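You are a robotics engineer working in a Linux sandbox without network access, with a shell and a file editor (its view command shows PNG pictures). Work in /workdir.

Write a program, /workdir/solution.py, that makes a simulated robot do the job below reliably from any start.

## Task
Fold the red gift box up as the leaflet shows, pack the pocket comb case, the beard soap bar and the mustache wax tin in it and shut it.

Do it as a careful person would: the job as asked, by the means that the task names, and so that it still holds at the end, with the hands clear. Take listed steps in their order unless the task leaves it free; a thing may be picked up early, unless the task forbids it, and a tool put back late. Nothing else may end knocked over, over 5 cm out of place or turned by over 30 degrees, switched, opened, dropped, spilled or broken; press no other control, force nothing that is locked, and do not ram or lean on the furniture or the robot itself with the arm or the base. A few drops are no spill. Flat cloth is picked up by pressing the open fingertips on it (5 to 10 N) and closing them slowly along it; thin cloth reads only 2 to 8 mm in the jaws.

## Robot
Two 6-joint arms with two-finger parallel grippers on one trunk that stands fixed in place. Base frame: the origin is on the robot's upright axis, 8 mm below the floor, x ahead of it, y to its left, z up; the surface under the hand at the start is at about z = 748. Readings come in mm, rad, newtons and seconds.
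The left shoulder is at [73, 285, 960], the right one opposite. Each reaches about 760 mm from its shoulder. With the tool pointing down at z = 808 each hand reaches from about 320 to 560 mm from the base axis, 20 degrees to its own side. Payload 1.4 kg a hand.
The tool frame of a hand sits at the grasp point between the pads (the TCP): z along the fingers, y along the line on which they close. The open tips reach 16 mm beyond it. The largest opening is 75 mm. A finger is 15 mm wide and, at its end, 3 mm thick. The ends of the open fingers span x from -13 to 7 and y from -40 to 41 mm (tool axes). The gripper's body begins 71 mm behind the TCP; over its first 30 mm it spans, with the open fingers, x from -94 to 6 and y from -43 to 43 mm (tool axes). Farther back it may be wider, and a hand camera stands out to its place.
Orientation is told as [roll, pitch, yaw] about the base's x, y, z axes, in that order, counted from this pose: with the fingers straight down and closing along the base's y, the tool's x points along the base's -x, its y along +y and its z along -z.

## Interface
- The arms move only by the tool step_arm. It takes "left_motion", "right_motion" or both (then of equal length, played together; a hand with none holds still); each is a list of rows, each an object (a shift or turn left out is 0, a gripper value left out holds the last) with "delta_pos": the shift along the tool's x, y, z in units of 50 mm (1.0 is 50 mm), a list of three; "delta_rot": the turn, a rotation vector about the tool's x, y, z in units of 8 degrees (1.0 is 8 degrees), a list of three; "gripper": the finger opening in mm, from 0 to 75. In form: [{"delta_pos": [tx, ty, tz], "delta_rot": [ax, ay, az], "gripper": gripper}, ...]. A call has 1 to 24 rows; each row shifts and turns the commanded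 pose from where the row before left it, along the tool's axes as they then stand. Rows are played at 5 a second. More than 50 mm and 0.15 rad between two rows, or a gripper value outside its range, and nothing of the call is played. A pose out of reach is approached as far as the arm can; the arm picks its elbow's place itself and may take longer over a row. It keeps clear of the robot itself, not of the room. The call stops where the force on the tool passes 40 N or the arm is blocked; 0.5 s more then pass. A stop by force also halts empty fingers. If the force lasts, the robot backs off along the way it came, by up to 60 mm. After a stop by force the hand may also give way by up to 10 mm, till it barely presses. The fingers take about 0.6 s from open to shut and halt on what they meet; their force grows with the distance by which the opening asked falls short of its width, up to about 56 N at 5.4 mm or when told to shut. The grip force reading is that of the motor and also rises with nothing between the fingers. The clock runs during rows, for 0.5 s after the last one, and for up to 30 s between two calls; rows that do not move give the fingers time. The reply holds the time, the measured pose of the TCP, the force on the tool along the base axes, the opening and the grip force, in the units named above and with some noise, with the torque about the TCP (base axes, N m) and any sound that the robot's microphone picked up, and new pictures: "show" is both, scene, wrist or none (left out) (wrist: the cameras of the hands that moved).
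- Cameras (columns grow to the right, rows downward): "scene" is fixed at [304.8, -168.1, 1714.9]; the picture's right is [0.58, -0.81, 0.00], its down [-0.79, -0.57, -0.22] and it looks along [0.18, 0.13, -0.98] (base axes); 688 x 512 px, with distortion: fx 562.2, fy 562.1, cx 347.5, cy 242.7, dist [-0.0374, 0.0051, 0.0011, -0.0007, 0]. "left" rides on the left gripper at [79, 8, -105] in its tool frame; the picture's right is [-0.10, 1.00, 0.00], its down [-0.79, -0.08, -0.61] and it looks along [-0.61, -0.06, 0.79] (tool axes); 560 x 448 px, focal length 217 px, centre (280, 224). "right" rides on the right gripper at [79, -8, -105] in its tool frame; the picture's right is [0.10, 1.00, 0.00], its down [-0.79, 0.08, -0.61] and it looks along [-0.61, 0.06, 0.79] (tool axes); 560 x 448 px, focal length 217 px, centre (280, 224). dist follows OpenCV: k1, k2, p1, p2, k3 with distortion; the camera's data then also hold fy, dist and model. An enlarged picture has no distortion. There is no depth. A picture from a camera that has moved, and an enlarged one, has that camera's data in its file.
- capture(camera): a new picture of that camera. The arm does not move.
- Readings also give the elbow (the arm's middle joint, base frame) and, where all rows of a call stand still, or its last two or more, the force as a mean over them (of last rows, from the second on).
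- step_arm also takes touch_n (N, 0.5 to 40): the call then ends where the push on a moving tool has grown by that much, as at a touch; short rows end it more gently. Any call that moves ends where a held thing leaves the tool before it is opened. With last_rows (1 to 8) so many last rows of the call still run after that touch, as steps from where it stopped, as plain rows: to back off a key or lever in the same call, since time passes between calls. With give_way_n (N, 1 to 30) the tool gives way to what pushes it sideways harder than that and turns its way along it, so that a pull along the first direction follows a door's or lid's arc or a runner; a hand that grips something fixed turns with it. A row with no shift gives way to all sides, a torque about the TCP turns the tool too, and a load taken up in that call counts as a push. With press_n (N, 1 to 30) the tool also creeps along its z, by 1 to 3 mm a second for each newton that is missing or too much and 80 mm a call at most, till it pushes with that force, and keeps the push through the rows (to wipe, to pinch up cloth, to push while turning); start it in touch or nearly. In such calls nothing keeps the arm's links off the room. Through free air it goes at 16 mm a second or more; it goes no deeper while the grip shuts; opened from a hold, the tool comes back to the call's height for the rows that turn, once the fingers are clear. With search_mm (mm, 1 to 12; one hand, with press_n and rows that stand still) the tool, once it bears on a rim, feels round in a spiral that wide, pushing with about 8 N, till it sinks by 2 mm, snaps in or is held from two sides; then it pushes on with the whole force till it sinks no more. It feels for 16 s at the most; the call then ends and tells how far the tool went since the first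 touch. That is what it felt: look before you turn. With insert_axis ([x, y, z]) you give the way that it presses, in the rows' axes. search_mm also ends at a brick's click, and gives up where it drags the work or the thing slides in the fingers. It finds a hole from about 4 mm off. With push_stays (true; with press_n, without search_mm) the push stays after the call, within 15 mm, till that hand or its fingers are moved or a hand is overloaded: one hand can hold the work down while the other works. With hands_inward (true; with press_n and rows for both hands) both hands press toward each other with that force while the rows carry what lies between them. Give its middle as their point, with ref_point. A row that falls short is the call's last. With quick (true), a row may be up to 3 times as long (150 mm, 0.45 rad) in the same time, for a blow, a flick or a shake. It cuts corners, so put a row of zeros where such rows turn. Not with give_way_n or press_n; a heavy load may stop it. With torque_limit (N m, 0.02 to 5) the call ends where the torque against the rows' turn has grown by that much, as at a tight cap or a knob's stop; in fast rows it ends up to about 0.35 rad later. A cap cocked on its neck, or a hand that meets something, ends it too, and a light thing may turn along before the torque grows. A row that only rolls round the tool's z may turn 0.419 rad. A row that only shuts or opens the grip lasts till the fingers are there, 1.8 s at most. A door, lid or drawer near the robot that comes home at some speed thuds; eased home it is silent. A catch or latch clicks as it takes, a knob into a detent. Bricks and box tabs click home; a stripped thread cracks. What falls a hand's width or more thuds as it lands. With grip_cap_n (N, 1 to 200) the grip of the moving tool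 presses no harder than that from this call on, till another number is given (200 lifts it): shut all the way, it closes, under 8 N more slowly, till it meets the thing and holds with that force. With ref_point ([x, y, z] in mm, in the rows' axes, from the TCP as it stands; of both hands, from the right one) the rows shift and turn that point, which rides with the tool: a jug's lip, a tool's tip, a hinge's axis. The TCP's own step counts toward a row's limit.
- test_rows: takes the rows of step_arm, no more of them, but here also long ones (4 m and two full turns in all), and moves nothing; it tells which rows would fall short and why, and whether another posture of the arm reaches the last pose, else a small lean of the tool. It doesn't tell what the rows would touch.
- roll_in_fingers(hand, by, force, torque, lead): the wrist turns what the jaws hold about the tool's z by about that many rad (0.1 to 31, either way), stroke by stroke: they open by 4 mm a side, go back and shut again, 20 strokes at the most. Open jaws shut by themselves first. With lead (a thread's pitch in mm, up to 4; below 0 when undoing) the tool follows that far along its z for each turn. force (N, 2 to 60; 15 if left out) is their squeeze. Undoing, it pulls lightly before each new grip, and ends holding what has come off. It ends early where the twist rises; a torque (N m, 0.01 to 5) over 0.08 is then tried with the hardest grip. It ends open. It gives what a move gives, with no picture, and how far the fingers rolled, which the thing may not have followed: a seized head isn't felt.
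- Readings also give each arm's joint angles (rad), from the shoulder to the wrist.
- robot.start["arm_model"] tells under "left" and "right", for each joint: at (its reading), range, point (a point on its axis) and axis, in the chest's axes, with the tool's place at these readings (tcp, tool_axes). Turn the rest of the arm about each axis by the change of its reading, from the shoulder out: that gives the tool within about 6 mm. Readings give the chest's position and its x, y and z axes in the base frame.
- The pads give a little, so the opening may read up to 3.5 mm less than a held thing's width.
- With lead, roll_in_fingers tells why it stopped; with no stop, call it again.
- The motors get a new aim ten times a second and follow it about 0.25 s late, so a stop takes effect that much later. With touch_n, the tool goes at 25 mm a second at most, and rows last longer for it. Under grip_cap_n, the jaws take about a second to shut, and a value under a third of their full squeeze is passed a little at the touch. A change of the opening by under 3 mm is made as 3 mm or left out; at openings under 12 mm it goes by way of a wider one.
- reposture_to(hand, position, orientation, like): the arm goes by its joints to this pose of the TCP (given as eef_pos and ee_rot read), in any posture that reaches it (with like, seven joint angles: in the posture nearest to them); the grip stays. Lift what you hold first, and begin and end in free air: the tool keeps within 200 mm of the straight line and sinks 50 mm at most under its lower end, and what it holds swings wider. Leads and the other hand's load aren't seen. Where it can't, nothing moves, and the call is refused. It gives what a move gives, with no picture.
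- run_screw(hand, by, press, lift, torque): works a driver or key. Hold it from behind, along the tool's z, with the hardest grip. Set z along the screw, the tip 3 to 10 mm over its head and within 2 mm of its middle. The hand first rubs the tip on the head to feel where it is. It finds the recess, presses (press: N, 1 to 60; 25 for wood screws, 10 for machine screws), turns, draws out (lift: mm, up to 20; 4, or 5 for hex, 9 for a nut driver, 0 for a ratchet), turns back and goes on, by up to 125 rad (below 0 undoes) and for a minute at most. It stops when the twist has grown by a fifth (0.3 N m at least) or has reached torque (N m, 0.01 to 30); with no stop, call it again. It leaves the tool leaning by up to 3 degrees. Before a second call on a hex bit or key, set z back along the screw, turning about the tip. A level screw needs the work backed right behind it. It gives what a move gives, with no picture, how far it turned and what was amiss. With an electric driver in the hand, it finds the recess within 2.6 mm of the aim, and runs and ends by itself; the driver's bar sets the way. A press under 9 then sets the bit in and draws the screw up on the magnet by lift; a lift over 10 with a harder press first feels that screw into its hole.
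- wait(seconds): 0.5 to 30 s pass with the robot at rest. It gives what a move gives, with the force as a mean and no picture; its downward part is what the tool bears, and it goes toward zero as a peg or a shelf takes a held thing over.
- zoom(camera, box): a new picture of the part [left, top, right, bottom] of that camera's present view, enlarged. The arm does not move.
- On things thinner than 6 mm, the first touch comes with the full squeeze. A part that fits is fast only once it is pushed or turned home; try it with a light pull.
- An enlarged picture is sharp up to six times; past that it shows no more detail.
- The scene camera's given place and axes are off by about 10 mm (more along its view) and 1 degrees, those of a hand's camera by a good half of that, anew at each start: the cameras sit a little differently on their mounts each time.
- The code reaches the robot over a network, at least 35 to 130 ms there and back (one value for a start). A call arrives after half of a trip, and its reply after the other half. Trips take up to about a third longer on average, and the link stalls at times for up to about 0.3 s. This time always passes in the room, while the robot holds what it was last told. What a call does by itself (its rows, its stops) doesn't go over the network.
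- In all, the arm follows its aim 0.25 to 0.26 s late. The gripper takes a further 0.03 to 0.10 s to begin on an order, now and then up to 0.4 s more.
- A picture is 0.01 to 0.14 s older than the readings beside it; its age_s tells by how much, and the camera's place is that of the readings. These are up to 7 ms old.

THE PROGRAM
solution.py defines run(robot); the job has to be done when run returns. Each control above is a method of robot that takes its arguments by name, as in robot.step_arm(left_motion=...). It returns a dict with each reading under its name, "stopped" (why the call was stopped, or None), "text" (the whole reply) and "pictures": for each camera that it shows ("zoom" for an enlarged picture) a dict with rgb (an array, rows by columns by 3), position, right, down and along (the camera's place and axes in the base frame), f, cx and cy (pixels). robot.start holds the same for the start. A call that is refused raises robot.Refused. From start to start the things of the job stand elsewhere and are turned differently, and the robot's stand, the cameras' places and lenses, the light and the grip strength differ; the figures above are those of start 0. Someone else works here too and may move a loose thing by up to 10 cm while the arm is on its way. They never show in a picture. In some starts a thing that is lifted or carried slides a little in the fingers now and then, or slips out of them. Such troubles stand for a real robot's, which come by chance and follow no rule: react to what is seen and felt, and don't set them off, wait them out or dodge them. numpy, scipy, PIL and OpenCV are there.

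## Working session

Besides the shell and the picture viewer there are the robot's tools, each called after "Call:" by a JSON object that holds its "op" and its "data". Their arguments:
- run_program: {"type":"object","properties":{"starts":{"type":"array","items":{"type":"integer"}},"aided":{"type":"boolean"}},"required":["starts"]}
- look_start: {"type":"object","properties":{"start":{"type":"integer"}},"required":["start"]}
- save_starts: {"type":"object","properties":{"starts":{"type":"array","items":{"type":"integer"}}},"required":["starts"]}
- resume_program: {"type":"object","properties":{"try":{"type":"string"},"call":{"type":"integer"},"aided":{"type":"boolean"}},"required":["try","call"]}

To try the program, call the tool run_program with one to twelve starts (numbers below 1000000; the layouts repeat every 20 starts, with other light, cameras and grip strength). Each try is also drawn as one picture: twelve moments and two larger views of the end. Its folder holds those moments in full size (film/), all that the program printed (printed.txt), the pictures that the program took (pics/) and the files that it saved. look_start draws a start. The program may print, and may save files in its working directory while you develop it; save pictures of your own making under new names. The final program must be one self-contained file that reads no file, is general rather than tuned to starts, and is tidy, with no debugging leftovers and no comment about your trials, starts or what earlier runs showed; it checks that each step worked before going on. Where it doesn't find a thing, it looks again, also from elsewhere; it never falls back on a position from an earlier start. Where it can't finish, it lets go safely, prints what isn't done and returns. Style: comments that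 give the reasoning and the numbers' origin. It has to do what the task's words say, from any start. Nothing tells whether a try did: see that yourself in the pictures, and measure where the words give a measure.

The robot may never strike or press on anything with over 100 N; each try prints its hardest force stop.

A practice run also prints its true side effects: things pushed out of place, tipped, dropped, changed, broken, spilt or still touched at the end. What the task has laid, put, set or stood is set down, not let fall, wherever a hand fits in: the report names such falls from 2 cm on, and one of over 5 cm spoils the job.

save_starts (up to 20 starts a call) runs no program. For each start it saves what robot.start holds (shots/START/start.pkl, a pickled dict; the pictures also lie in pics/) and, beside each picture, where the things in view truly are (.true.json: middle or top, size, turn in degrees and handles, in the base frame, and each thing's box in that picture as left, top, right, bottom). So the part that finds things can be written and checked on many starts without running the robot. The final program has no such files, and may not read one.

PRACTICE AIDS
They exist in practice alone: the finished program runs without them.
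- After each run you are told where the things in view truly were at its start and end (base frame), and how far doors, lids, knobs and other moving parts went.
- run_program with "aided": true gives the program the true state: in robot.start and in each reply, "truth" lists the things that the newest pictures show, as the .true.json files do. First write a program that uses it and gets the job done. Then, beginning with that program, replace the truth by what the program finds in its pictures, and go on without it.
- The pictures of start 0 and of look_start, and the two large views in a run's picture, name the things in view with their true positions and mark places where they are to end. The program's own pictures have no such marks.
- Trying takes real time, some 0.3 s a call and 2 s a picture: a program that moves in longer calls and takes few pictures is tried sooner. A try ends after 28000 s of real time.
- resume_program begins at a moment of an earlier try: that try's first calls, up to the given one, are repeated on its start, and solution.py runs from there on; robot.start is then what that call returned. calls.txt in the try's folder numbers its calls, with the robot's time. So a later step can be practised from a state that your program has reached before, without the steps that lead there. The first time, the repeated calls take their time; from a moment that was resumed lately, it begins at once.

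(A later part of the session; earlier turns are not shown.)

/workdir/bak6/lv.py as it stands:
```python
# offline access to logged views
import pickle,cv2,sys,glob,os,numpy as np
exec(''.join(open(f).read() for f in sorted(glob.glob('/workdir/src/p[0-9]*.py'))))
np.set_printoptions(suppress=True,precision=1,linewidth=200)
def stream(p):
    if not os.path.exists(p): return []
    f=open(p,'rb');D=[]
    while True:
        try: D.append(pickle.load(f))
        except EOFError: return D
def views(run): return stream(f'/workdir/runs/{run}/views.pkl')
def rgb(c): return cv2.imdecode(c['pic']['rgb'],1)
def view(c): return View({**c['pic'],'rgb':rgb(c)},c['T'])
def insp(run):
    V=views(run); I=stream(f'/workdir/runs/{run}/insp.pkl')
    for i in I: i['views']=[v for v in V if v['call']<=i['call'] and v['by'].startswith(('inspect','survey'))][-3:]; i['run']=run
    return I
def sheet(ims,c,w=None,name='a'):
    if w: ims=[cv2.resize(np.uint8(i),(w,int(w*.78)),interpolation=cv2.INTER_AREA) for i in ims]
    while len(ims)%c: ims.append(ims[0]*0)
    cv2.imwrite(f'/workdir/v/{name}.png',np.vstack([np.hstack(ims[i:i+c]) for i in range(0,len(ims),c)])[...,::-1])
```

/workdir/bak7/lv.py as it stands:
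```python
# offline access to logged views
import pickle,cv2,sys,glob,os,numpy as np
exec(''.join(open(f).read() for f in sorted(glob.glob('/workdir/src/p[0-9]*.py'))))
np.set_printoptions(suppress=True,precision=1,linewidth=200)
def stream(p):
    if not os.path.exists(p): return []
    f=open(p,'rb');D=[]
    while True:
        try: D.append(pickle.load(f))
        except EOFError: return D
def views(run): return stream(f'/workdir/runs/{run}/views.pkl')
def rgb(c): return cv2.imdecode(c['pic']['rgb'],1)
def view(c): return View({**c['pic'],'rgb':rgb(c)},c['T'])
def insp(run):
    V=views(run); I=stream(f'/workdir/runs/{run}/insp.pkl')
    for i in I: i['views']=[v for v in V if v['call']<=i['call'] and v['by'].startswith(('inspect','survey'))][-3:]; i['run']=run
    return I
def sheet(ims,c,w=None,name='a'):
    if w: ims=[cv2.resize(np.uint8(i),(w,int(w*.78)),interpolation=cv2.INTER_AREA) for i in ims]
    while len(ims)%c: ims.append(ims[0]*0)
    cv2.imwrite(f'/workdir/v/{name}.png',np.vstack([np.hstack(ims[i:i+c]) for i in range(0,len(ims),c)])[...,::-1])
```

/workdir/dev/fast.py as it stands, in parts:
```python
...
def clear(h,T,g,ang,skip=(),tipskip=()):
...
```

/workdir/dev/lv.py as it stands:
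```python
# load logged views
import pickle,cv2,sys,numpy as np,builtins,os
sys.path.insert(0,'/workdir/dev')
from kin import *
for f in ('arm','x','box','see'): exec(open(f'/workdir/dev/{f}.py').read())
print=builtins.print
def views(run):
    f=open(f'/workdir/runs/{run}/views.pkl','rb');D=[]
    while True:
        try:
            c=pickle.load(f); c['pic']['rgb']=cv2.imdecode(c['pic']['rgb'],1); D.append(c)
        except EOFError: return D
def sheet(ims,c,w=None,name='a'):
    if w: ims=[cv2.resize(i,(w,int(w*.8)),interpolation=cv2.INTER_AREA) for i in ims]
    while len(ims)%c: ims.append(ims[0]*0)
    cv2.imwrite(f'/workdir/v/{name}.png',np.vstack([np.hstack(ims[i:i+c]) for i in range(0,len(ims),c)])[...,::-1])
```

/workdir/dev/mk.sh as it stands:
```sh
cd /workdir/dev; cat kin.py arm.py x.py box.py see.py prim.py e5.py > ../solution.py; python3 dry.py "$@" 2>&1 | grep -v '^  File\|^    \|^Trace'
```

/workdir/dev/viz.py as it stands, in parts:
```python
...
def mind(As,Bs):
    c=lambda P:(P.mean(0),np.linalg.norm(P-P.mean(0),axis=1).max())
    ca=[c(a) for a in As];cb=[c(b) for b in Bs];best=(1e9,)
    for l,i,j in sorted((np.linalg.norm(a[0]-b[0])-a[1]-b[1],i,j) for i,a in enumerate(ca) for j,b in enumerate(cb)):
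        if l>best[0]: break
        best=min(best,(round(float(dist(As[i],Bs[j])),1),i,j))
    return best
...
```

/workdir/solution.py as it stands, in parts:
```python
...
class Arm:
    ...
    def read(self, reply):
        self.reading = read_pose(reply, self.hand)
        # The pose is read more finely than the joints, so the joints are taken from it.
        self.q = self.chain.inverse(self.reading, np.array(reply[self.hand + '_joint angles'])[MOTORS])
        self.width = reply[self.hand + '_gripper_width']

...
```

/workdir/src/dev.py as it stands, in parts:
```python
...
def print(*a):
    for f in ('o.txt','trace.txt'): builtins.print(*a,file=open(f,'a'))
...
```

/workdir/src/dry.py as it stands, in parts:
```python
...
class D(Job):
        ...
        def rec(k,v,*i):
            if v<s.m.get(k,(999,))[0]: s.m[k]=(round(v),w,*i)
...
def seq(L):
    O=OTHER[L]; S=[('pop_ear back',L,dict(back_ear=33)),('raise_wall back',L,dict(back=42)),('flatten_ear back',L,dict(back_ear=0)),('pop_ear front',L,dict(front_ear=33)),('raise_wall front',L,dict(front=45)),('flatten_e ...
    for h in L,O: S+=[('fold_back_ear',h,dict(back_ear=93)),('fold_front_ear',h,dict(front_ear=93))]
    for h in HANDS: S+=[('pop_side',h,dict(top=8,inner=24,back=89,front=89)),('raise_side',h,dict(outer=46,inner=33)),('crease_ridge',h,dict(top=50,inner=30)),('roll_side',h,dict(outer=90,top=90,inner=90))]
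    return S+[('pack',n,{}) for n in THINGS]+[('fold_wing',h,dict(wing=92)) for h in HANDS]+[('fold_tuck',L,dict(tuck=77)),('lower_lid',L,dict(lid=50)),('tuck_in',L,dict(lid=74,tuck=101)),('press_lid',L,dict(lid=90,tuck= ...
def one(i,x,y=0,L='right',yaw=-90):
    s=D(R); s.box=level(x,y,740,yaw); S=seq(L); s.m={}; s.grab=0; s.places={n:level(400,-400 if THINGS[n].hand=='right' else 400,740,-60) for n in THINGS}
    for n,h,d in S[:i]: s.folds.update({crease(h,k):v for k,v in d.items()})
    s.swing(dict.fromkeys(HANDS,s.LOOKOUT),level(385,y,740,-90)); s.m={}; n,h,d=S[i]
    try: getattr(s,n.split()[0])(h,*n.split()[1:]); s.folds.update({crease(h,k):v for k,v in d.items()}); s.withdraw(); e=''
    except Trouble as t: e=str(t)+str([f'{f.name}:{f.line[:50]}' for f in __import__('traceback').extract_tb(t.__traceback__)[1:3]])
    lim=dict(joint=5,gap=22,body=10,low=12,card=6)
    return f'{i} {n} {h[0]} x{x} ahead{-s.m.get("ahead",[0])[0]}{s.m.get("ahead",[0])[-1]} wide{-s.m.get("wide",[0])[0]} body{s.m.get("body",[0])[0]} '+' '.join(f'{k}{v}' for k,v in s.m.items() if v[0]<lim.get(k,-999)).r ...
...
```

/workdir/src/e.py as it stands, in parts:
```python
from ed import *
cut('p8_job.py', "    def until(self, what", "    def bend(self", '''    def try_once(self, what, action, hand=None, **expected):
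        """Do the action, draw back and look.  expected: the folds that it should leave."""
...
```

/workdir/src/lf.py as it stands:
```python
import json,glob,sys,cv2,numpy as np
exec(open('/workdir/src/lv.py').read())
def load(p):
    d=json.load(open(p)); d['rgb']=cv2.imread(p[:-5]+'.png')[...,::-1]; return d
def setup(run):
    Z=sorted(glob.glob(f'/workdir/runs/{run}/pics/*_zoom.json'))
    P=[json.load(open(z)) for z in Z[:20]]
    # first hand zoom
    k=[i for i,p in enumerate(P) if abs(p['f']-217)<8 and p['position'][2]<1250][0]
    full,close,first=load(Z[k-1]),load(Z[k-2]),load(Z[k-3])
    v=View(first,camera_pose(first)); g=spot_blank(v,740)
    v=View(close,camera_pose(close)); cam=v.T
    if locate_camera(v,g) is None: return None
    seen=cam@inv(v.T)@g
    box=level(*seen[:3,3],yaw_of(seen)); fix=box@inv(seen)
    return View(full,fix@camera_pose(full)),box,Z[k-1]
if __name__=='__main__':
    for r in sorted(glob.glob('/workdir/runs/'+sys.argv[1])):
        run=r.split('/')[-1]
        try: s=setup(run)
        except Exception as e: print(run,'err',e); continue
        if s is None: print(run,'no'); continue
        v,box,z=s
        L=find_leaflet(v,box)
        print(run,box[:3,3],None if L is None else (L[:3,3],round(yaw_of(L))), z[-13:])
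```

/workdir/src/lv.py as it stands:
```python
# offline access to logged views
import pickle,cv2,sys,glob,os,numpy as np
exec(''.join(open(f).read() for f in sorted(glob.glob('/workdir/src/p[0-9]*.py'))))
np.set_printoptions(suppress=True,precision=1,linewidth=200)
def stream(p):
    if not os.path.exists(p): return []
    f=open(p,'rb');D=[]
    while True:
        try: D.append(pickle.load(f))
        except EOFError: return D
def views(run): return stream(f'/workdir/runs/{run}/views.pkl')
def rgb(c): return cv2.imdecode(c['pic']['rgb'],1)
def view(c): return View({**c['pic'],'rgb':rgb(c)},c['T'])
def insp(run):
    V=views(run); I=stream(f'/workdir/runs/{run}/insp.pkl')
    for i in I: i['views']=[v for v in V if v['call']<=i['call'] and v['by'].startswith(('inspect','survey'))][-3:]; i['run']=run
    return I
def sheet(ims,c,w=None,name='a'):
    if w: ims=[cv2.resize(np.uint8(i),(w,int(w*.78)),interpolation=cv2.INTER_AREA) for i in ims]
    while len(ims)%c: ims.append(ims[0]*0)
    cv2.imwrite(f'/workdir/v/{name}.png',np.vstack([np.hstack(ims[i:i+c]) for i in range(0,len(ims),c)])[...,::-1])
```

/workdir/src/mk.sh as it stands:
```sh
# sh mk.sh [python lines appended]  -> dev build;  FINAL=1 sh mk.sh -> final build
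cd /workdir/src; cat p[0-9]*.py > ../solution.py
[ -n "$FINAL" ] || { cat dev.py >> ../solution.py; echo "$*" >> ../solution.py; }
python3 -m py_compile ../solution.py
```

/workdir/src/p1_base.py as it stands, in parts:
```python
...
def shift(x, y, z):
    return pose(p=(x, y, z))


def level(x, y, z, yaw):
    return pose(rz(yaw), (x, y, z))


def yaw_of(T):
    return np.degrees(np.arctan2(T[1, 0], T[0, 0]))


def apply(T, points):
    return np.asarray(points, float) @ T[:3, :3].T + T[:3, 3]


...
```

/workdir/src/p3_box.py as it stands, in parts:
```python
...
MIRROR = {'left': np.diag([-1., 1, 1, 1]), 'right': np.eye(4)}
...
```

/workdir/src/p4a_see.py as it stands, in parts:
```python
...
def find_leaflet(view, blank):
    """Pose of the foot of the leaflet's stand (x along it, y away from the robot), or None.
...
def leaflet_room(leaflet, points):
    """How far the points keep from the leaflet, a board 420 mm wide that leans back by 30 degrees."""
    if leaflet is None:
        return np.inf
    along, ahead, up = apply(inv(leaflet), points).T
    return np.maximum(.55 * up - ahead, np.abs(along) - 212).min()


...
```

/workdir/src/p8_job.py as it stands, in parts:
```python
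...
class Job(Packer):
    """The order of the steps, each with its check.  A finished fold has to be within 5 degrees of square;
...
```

```bash
cd /workdir; grep -n "BEHIND" -A3 solution.py | head -40; grep -n "def stand_back" -A32 solution.py; grep -n "def fold_back_ear" -A28 solution.py; grep -n "def raise_wall" -A30 solution.py; grep -n "def pop_ear" -A26 solution.py; grep -n "^def abreast" -A12 solution.py; grep -n "^def facing" -A12 solution.py
```

```text
1973:    BEHIND = [(146, 200, 25), (295, 240, 62), (353, 227, 36), (-229, 158, 28)]
1974-
1975-    def __init__(self, robot):
1976-        super().__init__(robot)
--
2052:        self.slide(self.farthest(385, np.vstack([self.edges(), self.BEHIND]), self.lead), slack=13)
2053-
2054-    def clear_table(self):
2055-        self.places = {name: self.find(name) for name in THINGS}
--
2067:        self.lead = max('right', 'left', key=lambda hand: self.farthest(385, self.BEHIND, hand))
2068-        self.slide(self.farthest(335, RIM))
2069-        self.folding = True
2070-        self.lift_wall('back')
1380:    def stand_back(self, hand, top=156, force=7):
1381-        """From behind, push the back wall over until its ears bear on the card below."""
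1382-        self.hold_side(OTHER[hand], 22)
1383-        start = min(self.angle(hand, 'back'), 70)
1384-
1385-        def finger(angle, push=0, rock=0):
1386-            c, s = cos_sin(angle)
1387-            # Below the lid, or its crease would give.  Till the wall is upright the finger's thick part
1388-            # does the pushing, and it has to pass under the wing, so the tip stays lower still.
1389-            height = max(23, 49 * s - 4 * c - np.interp(angle, (95, 120), (11, 0)))
1390-            R = abreast(np.interp(angle, (95, 125, 150), (69, 50, 40)), rock)
1391-            return aim((71, 56 + 49 * c + 4 * s, height), R, (0, -push * s, push * c), 0, (3, 0, 0))
1392-
1393-        self.enter(hand, aim((185, 100, 45), abreast(55, 8), jaws=0))
1394-        self.go(hand, beside(finger(start), 78, 10), beside(finger(start), 0, 10))
1395-        self.go(hand, *[finger(a, np.interp(a, (60, top - 18, top), (1, 2, force)))
1396-                        for a in np.linspace(start, top, 15)], step=12)
1397-        self.wait(10)
1398-        back = [finger(a, rock=np.interp(a, (80, 130), (-14, 0))) for a in np.linspace(top - 11, 83, 5)]
1399-        self.go(hand, *back, beside(back[-1], 85), aim((230, 45, 110), abreast(60, 10)), step=15)
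1400-
1401-    def stand_front(self, hand, top=156, force=7):
1402-        self.hold_side(OTHER[hand], 22)
1403-        start, flip = min(self.angle(hand, 'front'), 70), np.diag([1., -1, 1])
1404-        R = rz(270) @ flip @ abreast(15, 32) @ flip
1405-
1406-        def finger(angle, push=0, gap=0):
1407-            (c, s), (c_low, s_low) = cos_sin(angle), cos_sin(max(angle, 70))
1408-            # The tip hangs 12 mm past the wall's edge.
1409-            point = (62, -56 - 57.4 * c + 12 * c_low - 4 * s_low - gap, 57.4 * s - 12 * s_low - 4 * c_low)
1410-            return aim(point, R, (0, push * s, push * c), 0)
1411-
1412-        self.enter(hand, beside(finger(start, gap=22), z=38))
1419:    def fold_back_ear(self, hand):
1420-        """One stroke near the ear's end, ever lower on it, so that the wall is not levered open."""
1421-        self.hold_side(OTHER[hand], 15)
1422-        start, top = min(self.angle(hand, 'back_ear') - 5, 40), 158
1423-        wall = min(self.angle(hand, 'back'), 90)
1424-        postures = np.array([(265, 55, 355), (258, 56, 346), (244, 58, 333), (220, 58, 315)])
1425-
1426-        def finger(angle, gap=0, push=1, farthest=None):
1427-            point = [np.interp(farthest or angle, (0, 90, top), track) for track in ((125, 128, 130), (77, 74, 68))]
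1428-            R = facing(*[np.interp(angle, (-22, 40, 95, top), column) for column in postures.T])
1429-            return against('back_ear', dict(back=wall, back_ear=angle), point, R, gap, push)
1430-
1431-        self.enter(hand, beside(finger(start, 9), 45, 0, 20))
1432-        self.go(hand, beside(finger(start, 9), 30), finger(start, 9), step=12, exact=True)
1433-        self.go(hand, *map(finger, np.linspace(start, 90, 7)[1:]), step=10)
1434-        self.go(hand, *map(finger, np.linspace(90, top, 5)[1:]), step=10)
1435-        self.wait(7)
1436-        rest = sprung_back(top)
1437-        off = finger(rest, 12, 0, top)
1438-        self.go(hand, *[finger(top + part * (rest - top), 2 * part, 0, top) for part in (.25, .5, .75, 1)],
1439-                off, beside(off, 60, 0, 20), step=10)
1440-
1441-    def fold_front_ear(self, hand):
1442-        """Shut fingers start the ear; then they open, and the second one backs the wall meanwhile."""
1443-        self.hold_side(OTHER[hand], 15)
1444-        start, top = 40 if self.angle(hand, 'front_ear') > 45 else -20, 156
1445-
1446-        def touch(angle, R, gap, push):
1447-            point = np.interp(angle, (0, top), (126, 129)), np.interp(angle, (0, top), (-72, -68))
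1344:    def raise_wall(self, hand, wall):
1345-        """Swing a long wall up by that handle, far enough for a finger to get behind it."""
1346-        self.hold_middle(OTHER[hand])
1347-        ear, away = wall + '_ear', {'back': 1, 'front': -1}[wall]
1348-        start, bent = max(0, self.angle(hand, wall)), max(35, self.angle(hand, ear))
1349-        top, force = {'back': (84, 5.5), 'front': (76, 3)}[wall]        # the back wall carries the lid
1350-
1351-        def grip(angle, ear_angle=60, out=28, jaws=None, lift=0):
1352-            # The hand turns only half as far as the wall; the ear pivots between the pads.
1353-            on_ear = aim((86 + out, away * 94, 1), abreast(90, 0, away * angle / 2 + 6), spot=(0, 0, -12)).pose
1354-            return Aim(panel(ear, **{wall: angle, ear: ear_angle}) @ on_ear, lift * hinge(wall, angle)[:3, 2], jaws)
1355-
1356-        self.enter(hand, grip(start, bent, 82, 26))
1357-        self.go(hand, grip(start, bent, 68), exact=True)
1358-        self.go(hand, grip(start, bent + 12, 34, 20), step=8, exact=True)
1359-        self.go(hand, *[grip(start, bent + 12, jaws=0)] * 9, grip_cap_n=12)
1360-        self.go(hand, grip(start), *[grip(angle, lift=force) for angle in np.linspace(start, top, 9)], step=8)
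1361-        self.wait(8)
1362-        self.go(hand, grip(top - 10), grip(top - 20), *[grip(top - 20, jaws=24)] * 3, grip(top - 24, out=70), step=10)
1363-
1364-    def flatten_ear(self, hand, wall):
1365-        """Undo the handle, or it would prop the wall up.  Close to the wall's crease, which is as easily undone."""
1366-        self.hold_side(OTHER[hand], 12)
1367-        ear, away = wall + '_ear', {'back': 1, 'front': -1}[wall]
1368-        start = self.angle(hand, ear) + 15
1369-
1370-        def finger(angle):
1371-            T = panel(ear, **{wall: self.angle(hand, wall), ear: angle})
1372-            return aim(apply(T, (124, away * 76, 4)), facing(0, 15, 0), jaws=0, spot=(3, 0, 0))
1373-
1374-        self.enter(hand, beside(finger(start), z=50))
1339:    def pop_ear(self, hand, wall):
1340-        """A long wall is too stiff to be lifted by friction, so its ear is bent up to serve as a handle."""
1341-        edge = 137.4, {'back': 76, 'front': -80}[wall]
1342-        self.pop(hand, self.hold_middle(OTHER[hand]), edge, 51.4, self.angle(hand, wall + '_ear'), 60)
1343-
1344-    def raise_wall(self, hand, wall):
1345-        """Swing a long wall up by that handle, far enough for a finger to get behind it."""
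1346-        self.hold_middle(OTHER[hand])
1347-        ear, away = wall + '_ear', {'back': 1, 'front': -1}[wall]
1348-        start, bent = max(0, self.angle(hand, wall)), max(35, self.angle(hand, ear))
1349-        top, force = {'back': (84, 5.5), 'front': (76, 3)}[wall]        # the back wall carries the lid
1350-
1351-        def grip(angle, ear_angle=60, out=28, jaws=None, lift=0):
1352-            # The hand turns only half as far as the wall; the ear pivots between the pads.
1353-            on_ear = aim((86 + out, away * 94, 1), abreast(90, 0, away * angle / 2 + 6), spot=(0, 0, -12)).pose
1354-            return Aim(panel(ear, **{wall: angle, ear: ear_angle}) @ on_ear, lift * hinge(wall, angle)[:3, 2], jaws)
1355-
1356-        self.enter(hand, grip(start, bent, 82, 26))
1357-        self.go(hand, grip(start, bent, 68), exact=True)
1358-        self.go(hand, grip(start, bent + 12, 34, 20), step=8, exact=True)
1359-        self.go(hand, *[grip(start, bent + 12, jaws=0)] * 9, grip_cap_n=12)
1360-        self.go(hand, grip(start), *[grip(angle, lift=force) for angle in np.linspace(start, top, 9)], step=8)
1361-        self.wait(8)
1362-        self.go(hand, grip(top - 10), grip(top - 20), *[grip(top - 20, jaws=24)] * 3, grip(top - 24, out=70), step=10)
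1363-
1364-    def flatten_ear(self, hand, wall):
1365-        """Undo the handle, or it would prop the wall up.  Close to the wall's crease, which is as easily undone."""
462:def abreast(lean, rock=0, yaw=0):
463-    """Jaws closing along u; the hand rocks toward the robot and then leans outward."""
464-    return rz(yaw) @ ry(lean) @ rx(rock) @ facing(270)
465-
466-
467-def aim(point, R, force=(0, 0, 0), jaws=None, spot=(0, 0, 0)):
468-    """Put a spot of the hand (tool axes, from between the fingertips) on a point."""
469-    return Aim(pose(R, np.subtract(point, R @ spot)), np.array(force, float), jaws)
470-
471-
472-def beside(target, u=0, v=0, z=0):
473-    """The same aim some way off, pressing on nothing."""
474-    return Aim(shift(u, v, z) @ target.pose, np.zeros(3), target.jaws)
455:def facing(camera, lean=0, toward=None):
456-    """Fingers down with the camera at that azimuth (0 outward, 270 toward the robot); then the
457-    hand leans over toward an azimuth, by default the camera's."""
458-    c, s = cos_sin(camera if toward is None else toward)
459-    return rotv(np.radians(lean) * np.array([-s, c, 0])) @ rz(camera + 180) @ DOWN
460-
461-
462-def abreast(lean, rock=0, yaw=0):
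463-    """Jaws closing along u; the hand rocks toward the robot and then leans outward."""
464-    return rz(yaw) @ ry(lean) @ rx(rock) @ facing(270)
465-
466-
467-def aim(point, R, force=(0, 0, 0), jaws=None, spot=(0, 0, 0)):
```

```bash
cd /workdir; cat src/dry.py | head -80
```

```text
# offline check of each fold: reach, trunk, arm gap, card hits in transit, room needed ahead
import sys,os; sys.path.insert(0,'/workdir/dev'); import viz,fast,glob,numpy as np
exec(''.join(open(f).read() for f in sorted(glob.glob('/workdir/src/p[0-9]*.py'))))
def where():
    f=sys._getframe(2); o=[]
    while f.f_code.co_name not in('one','<module>'):
        if f.f_code.co_name not in('go','<lambda>'): o.append('%s:%d'%(f.f_code.co_name,f.f_lineno-f.f_code.co_firstlineno))
        f=f.f_back
    return '<'.join(o[:3])
class R: start=viz.ST
class D(Job):
    def parts(s,h):
        a=s.arms[h]; return viz.hand(a.tip(),a.width,h)+viz.links(h,a.q+a.flex(a.q))
    def play(s,paths,**o):
        w=where(); n=max(map(len,paths.values())); ang={k.replace('_',' '):v for k,v in s.folds.items()}; transit=any(t in w for t in('enter','swing','withdraw','hold_'))
        def rec(k,v,*i):
            if v<s.m.get(k,(999,))[0]: s.m[k]=(round(v),w,*i)
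        for k in range(n):
            for h,p in paths.items():
                a=s.arms[h]
                if p: a.goal=p[min(k,len(p)-1)]; a.q=a.goal.q; a.width=a.goal.jaws if not s.grab else s.grab
                m=np.degrees(np.abs(a.q[:,None]-a.chain.limits).min(1)); rec('joint',m.min(),m.argmin()+1)
            if k%3==2 or k==n-1:
                pp={h:s.parts(h) for h in HANDS}; rec('gap',*viz.mind(pp['left'],pp['right']))
                for h in paths:
                    a=s.arms[h]; P=np.vstack(pp[h][:-2]); rec('body',np.hypot(np.maximum(P[:,0]-130,0),np.maximum(P[:,2]-830,0)).min()-42,h[0])
                    rec('low',min(Q[:,2].min() for Q in pp[h][2:4]+pp[h][6:])-740); Q=apply(inv(s.box),P); Q=Q[Q[:,2]<265]; i=(Q[:,1]-.55*Q[:,2]).argmax(); rec('ahead',-(Q[i,1]-.55*Q[i,2]),np.int32(Q[i]))
                    L=Q[Q[:,2]<30]
                    if len(L): rec('wide',-np.abs(L[:,0]).max())
                    if transit and a.goal.force[2]>-1 and n>1 and (k>2 or 'leave' not in w): rec('card',*fast.full(h,inv(s.box)@a.tip(),int(a.goal.jaws),ang,B=s.box,P=pp[h])[2],h[0],k,n)
    def settle(s,h): pass
    def wait(s,t): pass
    def hand_view(s,*a): return s
    def held_view(s,*a): pass
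def fit_thing(s,n,p): s.grab=THINGS[n].size[1]; return p
def seq(L):
    O=OTHER[L]; S=[('pop_ear back',L,dict(back_ear=33)),('raise_wall back',L,dict(back=42)),('flatten_ear back',L,dict(back_ear=0)),('pop_ear front',L,dict(front_ear=33)),('raise_wall front',L,dict(front=45)),('flatten_ear front',L,dict(front_ear=0)),('stand_back',L,dict(back=93,back_ear=-10)),('stand_front',L,dict(front=93,front_ear=-20))]
    for h in L,O: S+=[('fold_back_ear',h,dict(back_ear=93)),('fold_front_ear',h,dict(front_ear=93))]
    for h in HANDS: S+=[('pop_side',h,dict(top=8,inner=24,back=89,front=89)),('raise_side',h,dict(outer=46,inner=33)),('crease_ridge',h,dict(top=50,inner=30)),('roll_side',h,dict(outer=90,top=90,inner=90))]
    return S+[('pack',n,{}) for n in THINGS]+[('fold_wing',h,dict(wing=92)) for h in HANDS]+[('fold_tuck',L,dict(tuck=77)),('lower_lid',L,dict(lid=50)),('tuck_in',L,dict(lid=74,tuck=101)),('press_lid',L,dict(lid=90,tuck=90))]
def one(i,x,y=0,L='right',yaw=-90):
    s=D(R); s.box=level(x,y,740,yaw); S=seq(L); s.m={}; s.grab=0; s.places={n:level(400,-400 if THINGS[n].hand=='right' else 400,740,-60) for n in THINGS}
    for n,h,d in S[:i]: s.folds.update({crease(h,k):v for k,v in d.items()})
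    s.swing(dict.fromkeys(HANDS,s.LOOKOUT),level(385,y,740,-90)); s.m={}; n,h,d=S[i]
    try: getattr(s,n.split()[0])(h,*n.split()[1:]); s.folds.update({crease(h,k):v for k,v in d.items()}); s.withdraw(); e=''
    except Trouble as t: e=str(t)+str([f'{f.name}:{f.line[:50]}' for f in __import__('traceback').extract_tb(t.__traceback__)[1:3]])
    lim=dict(joint=5,gap=22,body=10,low=12,card=6)
    return f'{i} {n} {h[0]} x{x} ahead{-s.m.get("ahead",[0])[0]}{s.m.get("ahead",[0])[-1]} wide{-s.m.get("wide",[0])[0]} body{s.m.get("body",[0])[0]} '+' '.join(f'{k}{v}' for k,v in s.m.items() if v[0]<lim.get(k,-999)).replace('np.int64','')+' '+e
if __name__=='__main__':
    import multiprocessing as mp
    J=eval(sys.argv[1]) if len(sys.argv)>1 else [(i,330 if i<2 else 385) for i in range(len(seq('right')))]
    with mp.Pool(2) as p: print(*p.starmap(one,J,1),sep='\n')
```

```bash
cd /workdir; sed -n 1962,1985p solution.py; cat > src/env.py <<'EOF'
import sys; sys.argv=sys.argv[:1]
src=open('/workdir/src/dry.py').read().split("if __name__")[0]
src=src.replace("Q=Q[Q[:,2]<265];","Q=Q[Q[:,2]<265]; ENV.append(Q[Q[:,1]-.55*Q[:,2]>80]);").replace("if transit and","if 0 and").replace("rec('gap',*viz.mind(pp['left'],pp['right']))","pass")
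ENV=[]
exec(src)
def job(i):
    ENV.clear(); r=one(i,335 if i<3 else 385)
    Q=np.vstack(ENV+[np.zeros((0,3))]); b=np.int32(np.round(Q[:,0]/25)); out={}
    for k in np.unique(b):
        q=Q[b==k]; j=(q[:,1]-.55*q[:,2]).argmax(); out[int(k*25)]=(int(q[j,1]-.55*q[j,2]),int(q[j,1]),int(q[j,2]))
    return seq('right')[i][:2],out
import multiprocessing as mp
with mp.Pool(2) as p: Rz=p.map(job,range(len(seq('right'))),1)
best={}
for n,o in Rz:
    print(n,{k:v[0] for k,v in o.items() if v[0]>110})
    for k,v in o.items():
        if v[0]>best.get(k,(0,))[0]: best[k]=(*v,n[0])
for k in sorted(best): print(k,best[k])
EOF
cd src; time python3 env.py
```

```text
        self.go(hand, *self.rubbing(track, 4, .4), over, beside(over, v=-20))


# ---------------------------------------------------------------------------- the job

class Job(Packer):
    """The order of the steps, each with its check.  A finished fold has to be within 5 degrees of square;
    a flap that is only lifted has to stand high enough for the next step's finger to get at it."""

    STATION = 391       # x of the box: nearer, the hand cameras meet the trunk; farther, the wrists meet their limits
    # The farthest that the hands get behind the box; the leading hand's side has u > 0.
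    BEHIND = [(146, 200, 25), (295, 240, 62), (353, 227, 36), (-229, 158, 28)]

    def __init__(self, robot):
        super().__init__(robot)
        self.places = {}            # where each thing was last seen
        self.lead = 'right'         # the hand that works behind the box

    def back_off(self):
        """After a stop: set down what is held, loosen the jaws and draw the hands back along their fingers."""
        if self.carrying:
            with suppress(Trouble):
                self.put_back()
        for hand in HANDS:
('pop_ear back', 'right') {}
('raise_wall back', 'right') {100: 143, 125: 152, 150: 168, 175: 172, 200: 177, 225: 175, 250: 181, 275: 183, 300: 180, 325: 169, 350: 150, 375: 115, 400: 112}
('flatten_ear back', 'right') {}
('pop_ear front', 'right') {}
('raise_wall front', 'right') {175: 114, 200: 116}
('flatten_ear front', 'right') {}
('stand_back', 'right') {100: 127, 125: 157, 150: 185, 175: 193, 200: 197, 225: 201, 250: 198, 275: 198, 300: 204, 325: 205, 350: 200, 375: 137}
('stand_front', 'right') {}
('fold_back_ear', 'right') {175: 134, 200: 146, 225: 149, 250: 149, 275: 141, 300: 143, 325: 136, 350: 126}
('fold_front_ear', 'right') {}
('fold_back_ear', 'left') {-350: 111, -325: 129, -300: 130, -275: 129, -250: 138, -225: 138, -200: 136, -175: 113}
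('fold_front_ear', 'left') {}
('pop_side', 'left') {}
('raise_side', 'left') {}
('crease_ridge', 'left') {}
('roll_side', 'left') {}
('pop_side', 'right') {}
('raise_side', 'right') {}
('crease_ridge', 'right') {}
('roll_side', 'right') {}
('pack', 'comb case') {}
('pack', 'soap bar') {}
('pack', 'wax tin') {}
('fold_wing', 'left') {}
('fold_wing', 'right') {}
('fold_tuck', 'right') {}
('lower_lid', 'right') {}
('tuck_in', 'right') {}
('press_lid', 'right') {}
-375 (98, 180, 150, 'fold_back_ear')
-350 (111, 187, 138, 'fold_back_ear')
-325 (129, 190, 110, 'fold_back_ear')
-300 (130, 190, 109, 'fold_back_ear')
-275 (129, 156, 48, 'fold_back_ear')
-250 (138, 159, 36, 'fold_back_ear')
-225 (138, 159, 36, 'fold_back_ear')
-200 (136, 158, 40, 'fold_back_ear')
-175 (113, 162, 88, 'fold_back_ear')
-150 (90, 107, 31, 'fold_back_ear')
25 (89, 185, 174, 'tuck_in')
50 (93, 193, 182, 'tuck_in')
75 (107, 160, 97, 'pop_ear back')
100 (143, 189, 84, 'raise_wall back')
125 (157, 173, 27, 'stand_back')
150 (185, 197, 21, 'stand_back')
175 (193, 200, 13, 'stand_back')
200 (197, 224, 49, 'stand_back')
225 (201, 231, 54, 'stand_back')
250 (198, 240, 76, 'stand_back')
275 (198, 220, 40, 'stand_back')
300 (204, 232, 50, 'stand_back')
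325 (205, 232, 49, 'stand_back')
350 (200, 232, 58, 'stand_back')
375 (137, 185, 86, 'stand_back')
400 (112, 192, 145, 'raise_wall back')
real	0m4.957s
user	0m9.243s
sys	0m0.068s
```

```bash
cd /workdir; cat > src/lf2.py <<'EOF'
exec(open('/workdir/src/lf.py').read().split("if __name__")[0])
import pickle
if os.path.exists('/workdir/v/leaf.pkl'): Ls=pickle.load(open('/workdir/v/leaf.pkl','rb'))
else:
    Ls={}
    for r in sorted(glob.glob('/workdir/runs/144_*')+glob.glob('/workdir/runs/127_*')):
        run=r.split('/')[-1]
        try: v,box,z=setup(run)
        except Exception: continue
        Ls[run]=find_leaflet(v,box)
    pickle.dump(Ls,open('/workdir/v/leaf.pkl','wb'))
OLD=np.array([(146, 200, 25), (295, 240, 62), (353, 227, 36), (-229, 158, 28)])
NEW=np.linspace([(146,200,25),(225,231,54),(-200,158,36)],[(225,231,54),(353,233,50),(-325,158,48)],9).reshape(-1,3)
def far(L,P,h,w=385):
    while leaflet_room(L, apply(level(w,0,L[2,3],-90)@MIRROR[h],P))<12: w-=2
    return w
for run in sorted(Ls,key=lambda r:int(r.split('start')[1])%20):
    o=''
    for dx in(-8,8):
        L=shift(dx,0,0)@Ls[run]
        for P in OLD,NEW:
            o+=' R%d/L%d'%(far(L,P,'right'),far(L,P,'left'))
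        o+=' |'
    print(int(run.split('start')[1])%20,run,np.int32(Ls[run][:2,3]),round(yaw_of(Ls[run])),o)
EOF
python3 src/lf2.py
```

```text
0 127_start100 [703 -55] -99  R385/L385 R385/L385 | R385/L385 R385/L385 |
0 144_start120 [728 -91] -100  R385/L385 R385/L385 | R385/L385 R385/L385 |
1 144_start121 [669 -52] -88  R385/L385 R385/L385 | R385/L385 R385/L385 |
2 127_start102 [629 -80] -90  R385/L385 R385/L385 | R385/L385 R385/L385 |
3 127_start103 [598  90] -88  R385/L365 R385/L367 | R385/L381 R385/L383 |
3 144_start123 [560  58] -87  R365/L347 R363/L323 | R381/L363 R379/L339 |
4 144_start124 [659  96] -86  R385/L385 R385/L385 | R385/L385 R385/L385 |
5 127_start105 [615  31] -90  R385/L385 R385/L385 | R385/L385 R385/L385 |
6 127_start106 [640  -3] -90  R385/L385 R385/L385 | R385/L385 R385/L385 |
6 144_start126 [622  -8] -89  R385/L385 R385/L385 | R385/L385 R385/L385 |
7 127_start107 [658  82] -96  R385/L385 R385/L385 | R385/L385 R385/L385 |
8 144_start128 [ 704 -173] -102  R385/L385 R385/L385 | R385/L385 R385/L385 |
9 127_start109 [707 -52] -86  R385/L385 R385/L385 | R385/L385 R385/L385 |
10 144_start130 [655 139] -83  R385/L385 R385/L385 | R385/L385 R385/L385 |
11 127_start111 [ 577 -162] -98  R325/L385 R325/L385 | R341/L385 R341/L385 |
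12 127_start112 [642  80] -88  R385/L385 R385/L385 | R385/L385 R385/L385 |
13 144_start133 [618 -27] -105  R379/L385 R339/L385 | R385/L385 R355/L385 |
14 144_start134 [600 -42] -100  R375/L385 R339/L385 | R385/L385 R355/L385 |
15 127_start115 [659 109] -85  R385/L385 R385/L385 | R385/L385 R385/L385 |
16 144_start136 [ 730 -109] -87  R385/L385 R385/L385 | R385/L385 R385/L385 |
17 144_start137 [695  24] -94  R385/L385 R385/L385 | R385/L385 R385/L385 |
18 127_start118 [754 -55] -88  R385/L385 R385/L385 | R385/L385 R385/L385 |
19 144_start139 [684 -32] -93  R385/L385 R385/L385 | R385/L385 R385/L385 |
```

```bash
cd /workdir/src; python3 - <<'EOF'
p='p8_job.py'; s=open(p).read()
old='''    # The farthest that the hands get behind the box; the leading hand's side has u > 0.
    BEHIND = [(146, 200, 25), (295, 240, 62), (353, 227, 36), (-229, 158, 28)]
'''
new='''    # The farthest that hands and wrists get behind the box in the folds above; the leading hand's side has u > 0.
    # The points lie close together along three lines, so that the leaflet's edge cannot come between them.
    BEHIND = np.linspace([(146, 200, 25), (225, 231, 54), (-200, 158, 36)],
                         [(225, 231, 54), (353, 233, 50), (-325, 158, 48)], 9).reshape(-1, 3)
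'''
assert s.count(old)==1
open(p,'w').write(s.replace(old,new))
EOF
FINAL=1 sh mk.sh; cd ..; diff solution.py bak7/solution_144.py; python3 -c "
import solution as s; print(s.Job.BEHIND.shape)"
```

```text
1972,1975c1972,1973
<     # The farthest that hands and wrists get behind the box in the folds above; the leading hand's side has u > 0.
<     # The points lie close together along three lines, so that the leaflet's edge cannot come between them.
<     BEHIND = np.linspace([(146, 200, 25), (225, 231, 54), (-200, 158, 36)],
<                          [(225, 231, 54), (353, 233, 50), (-325, 158, 48)], 9).reshape(-1, 3)
---
>     # The farthest that the hands get behind the box; the leading hand's side has u > 0.
>     BEHIND = [(146, 200, 25), (295, 240, 62), (353, 227, 36), (-229, 158, 28)]
(27, 3)
```

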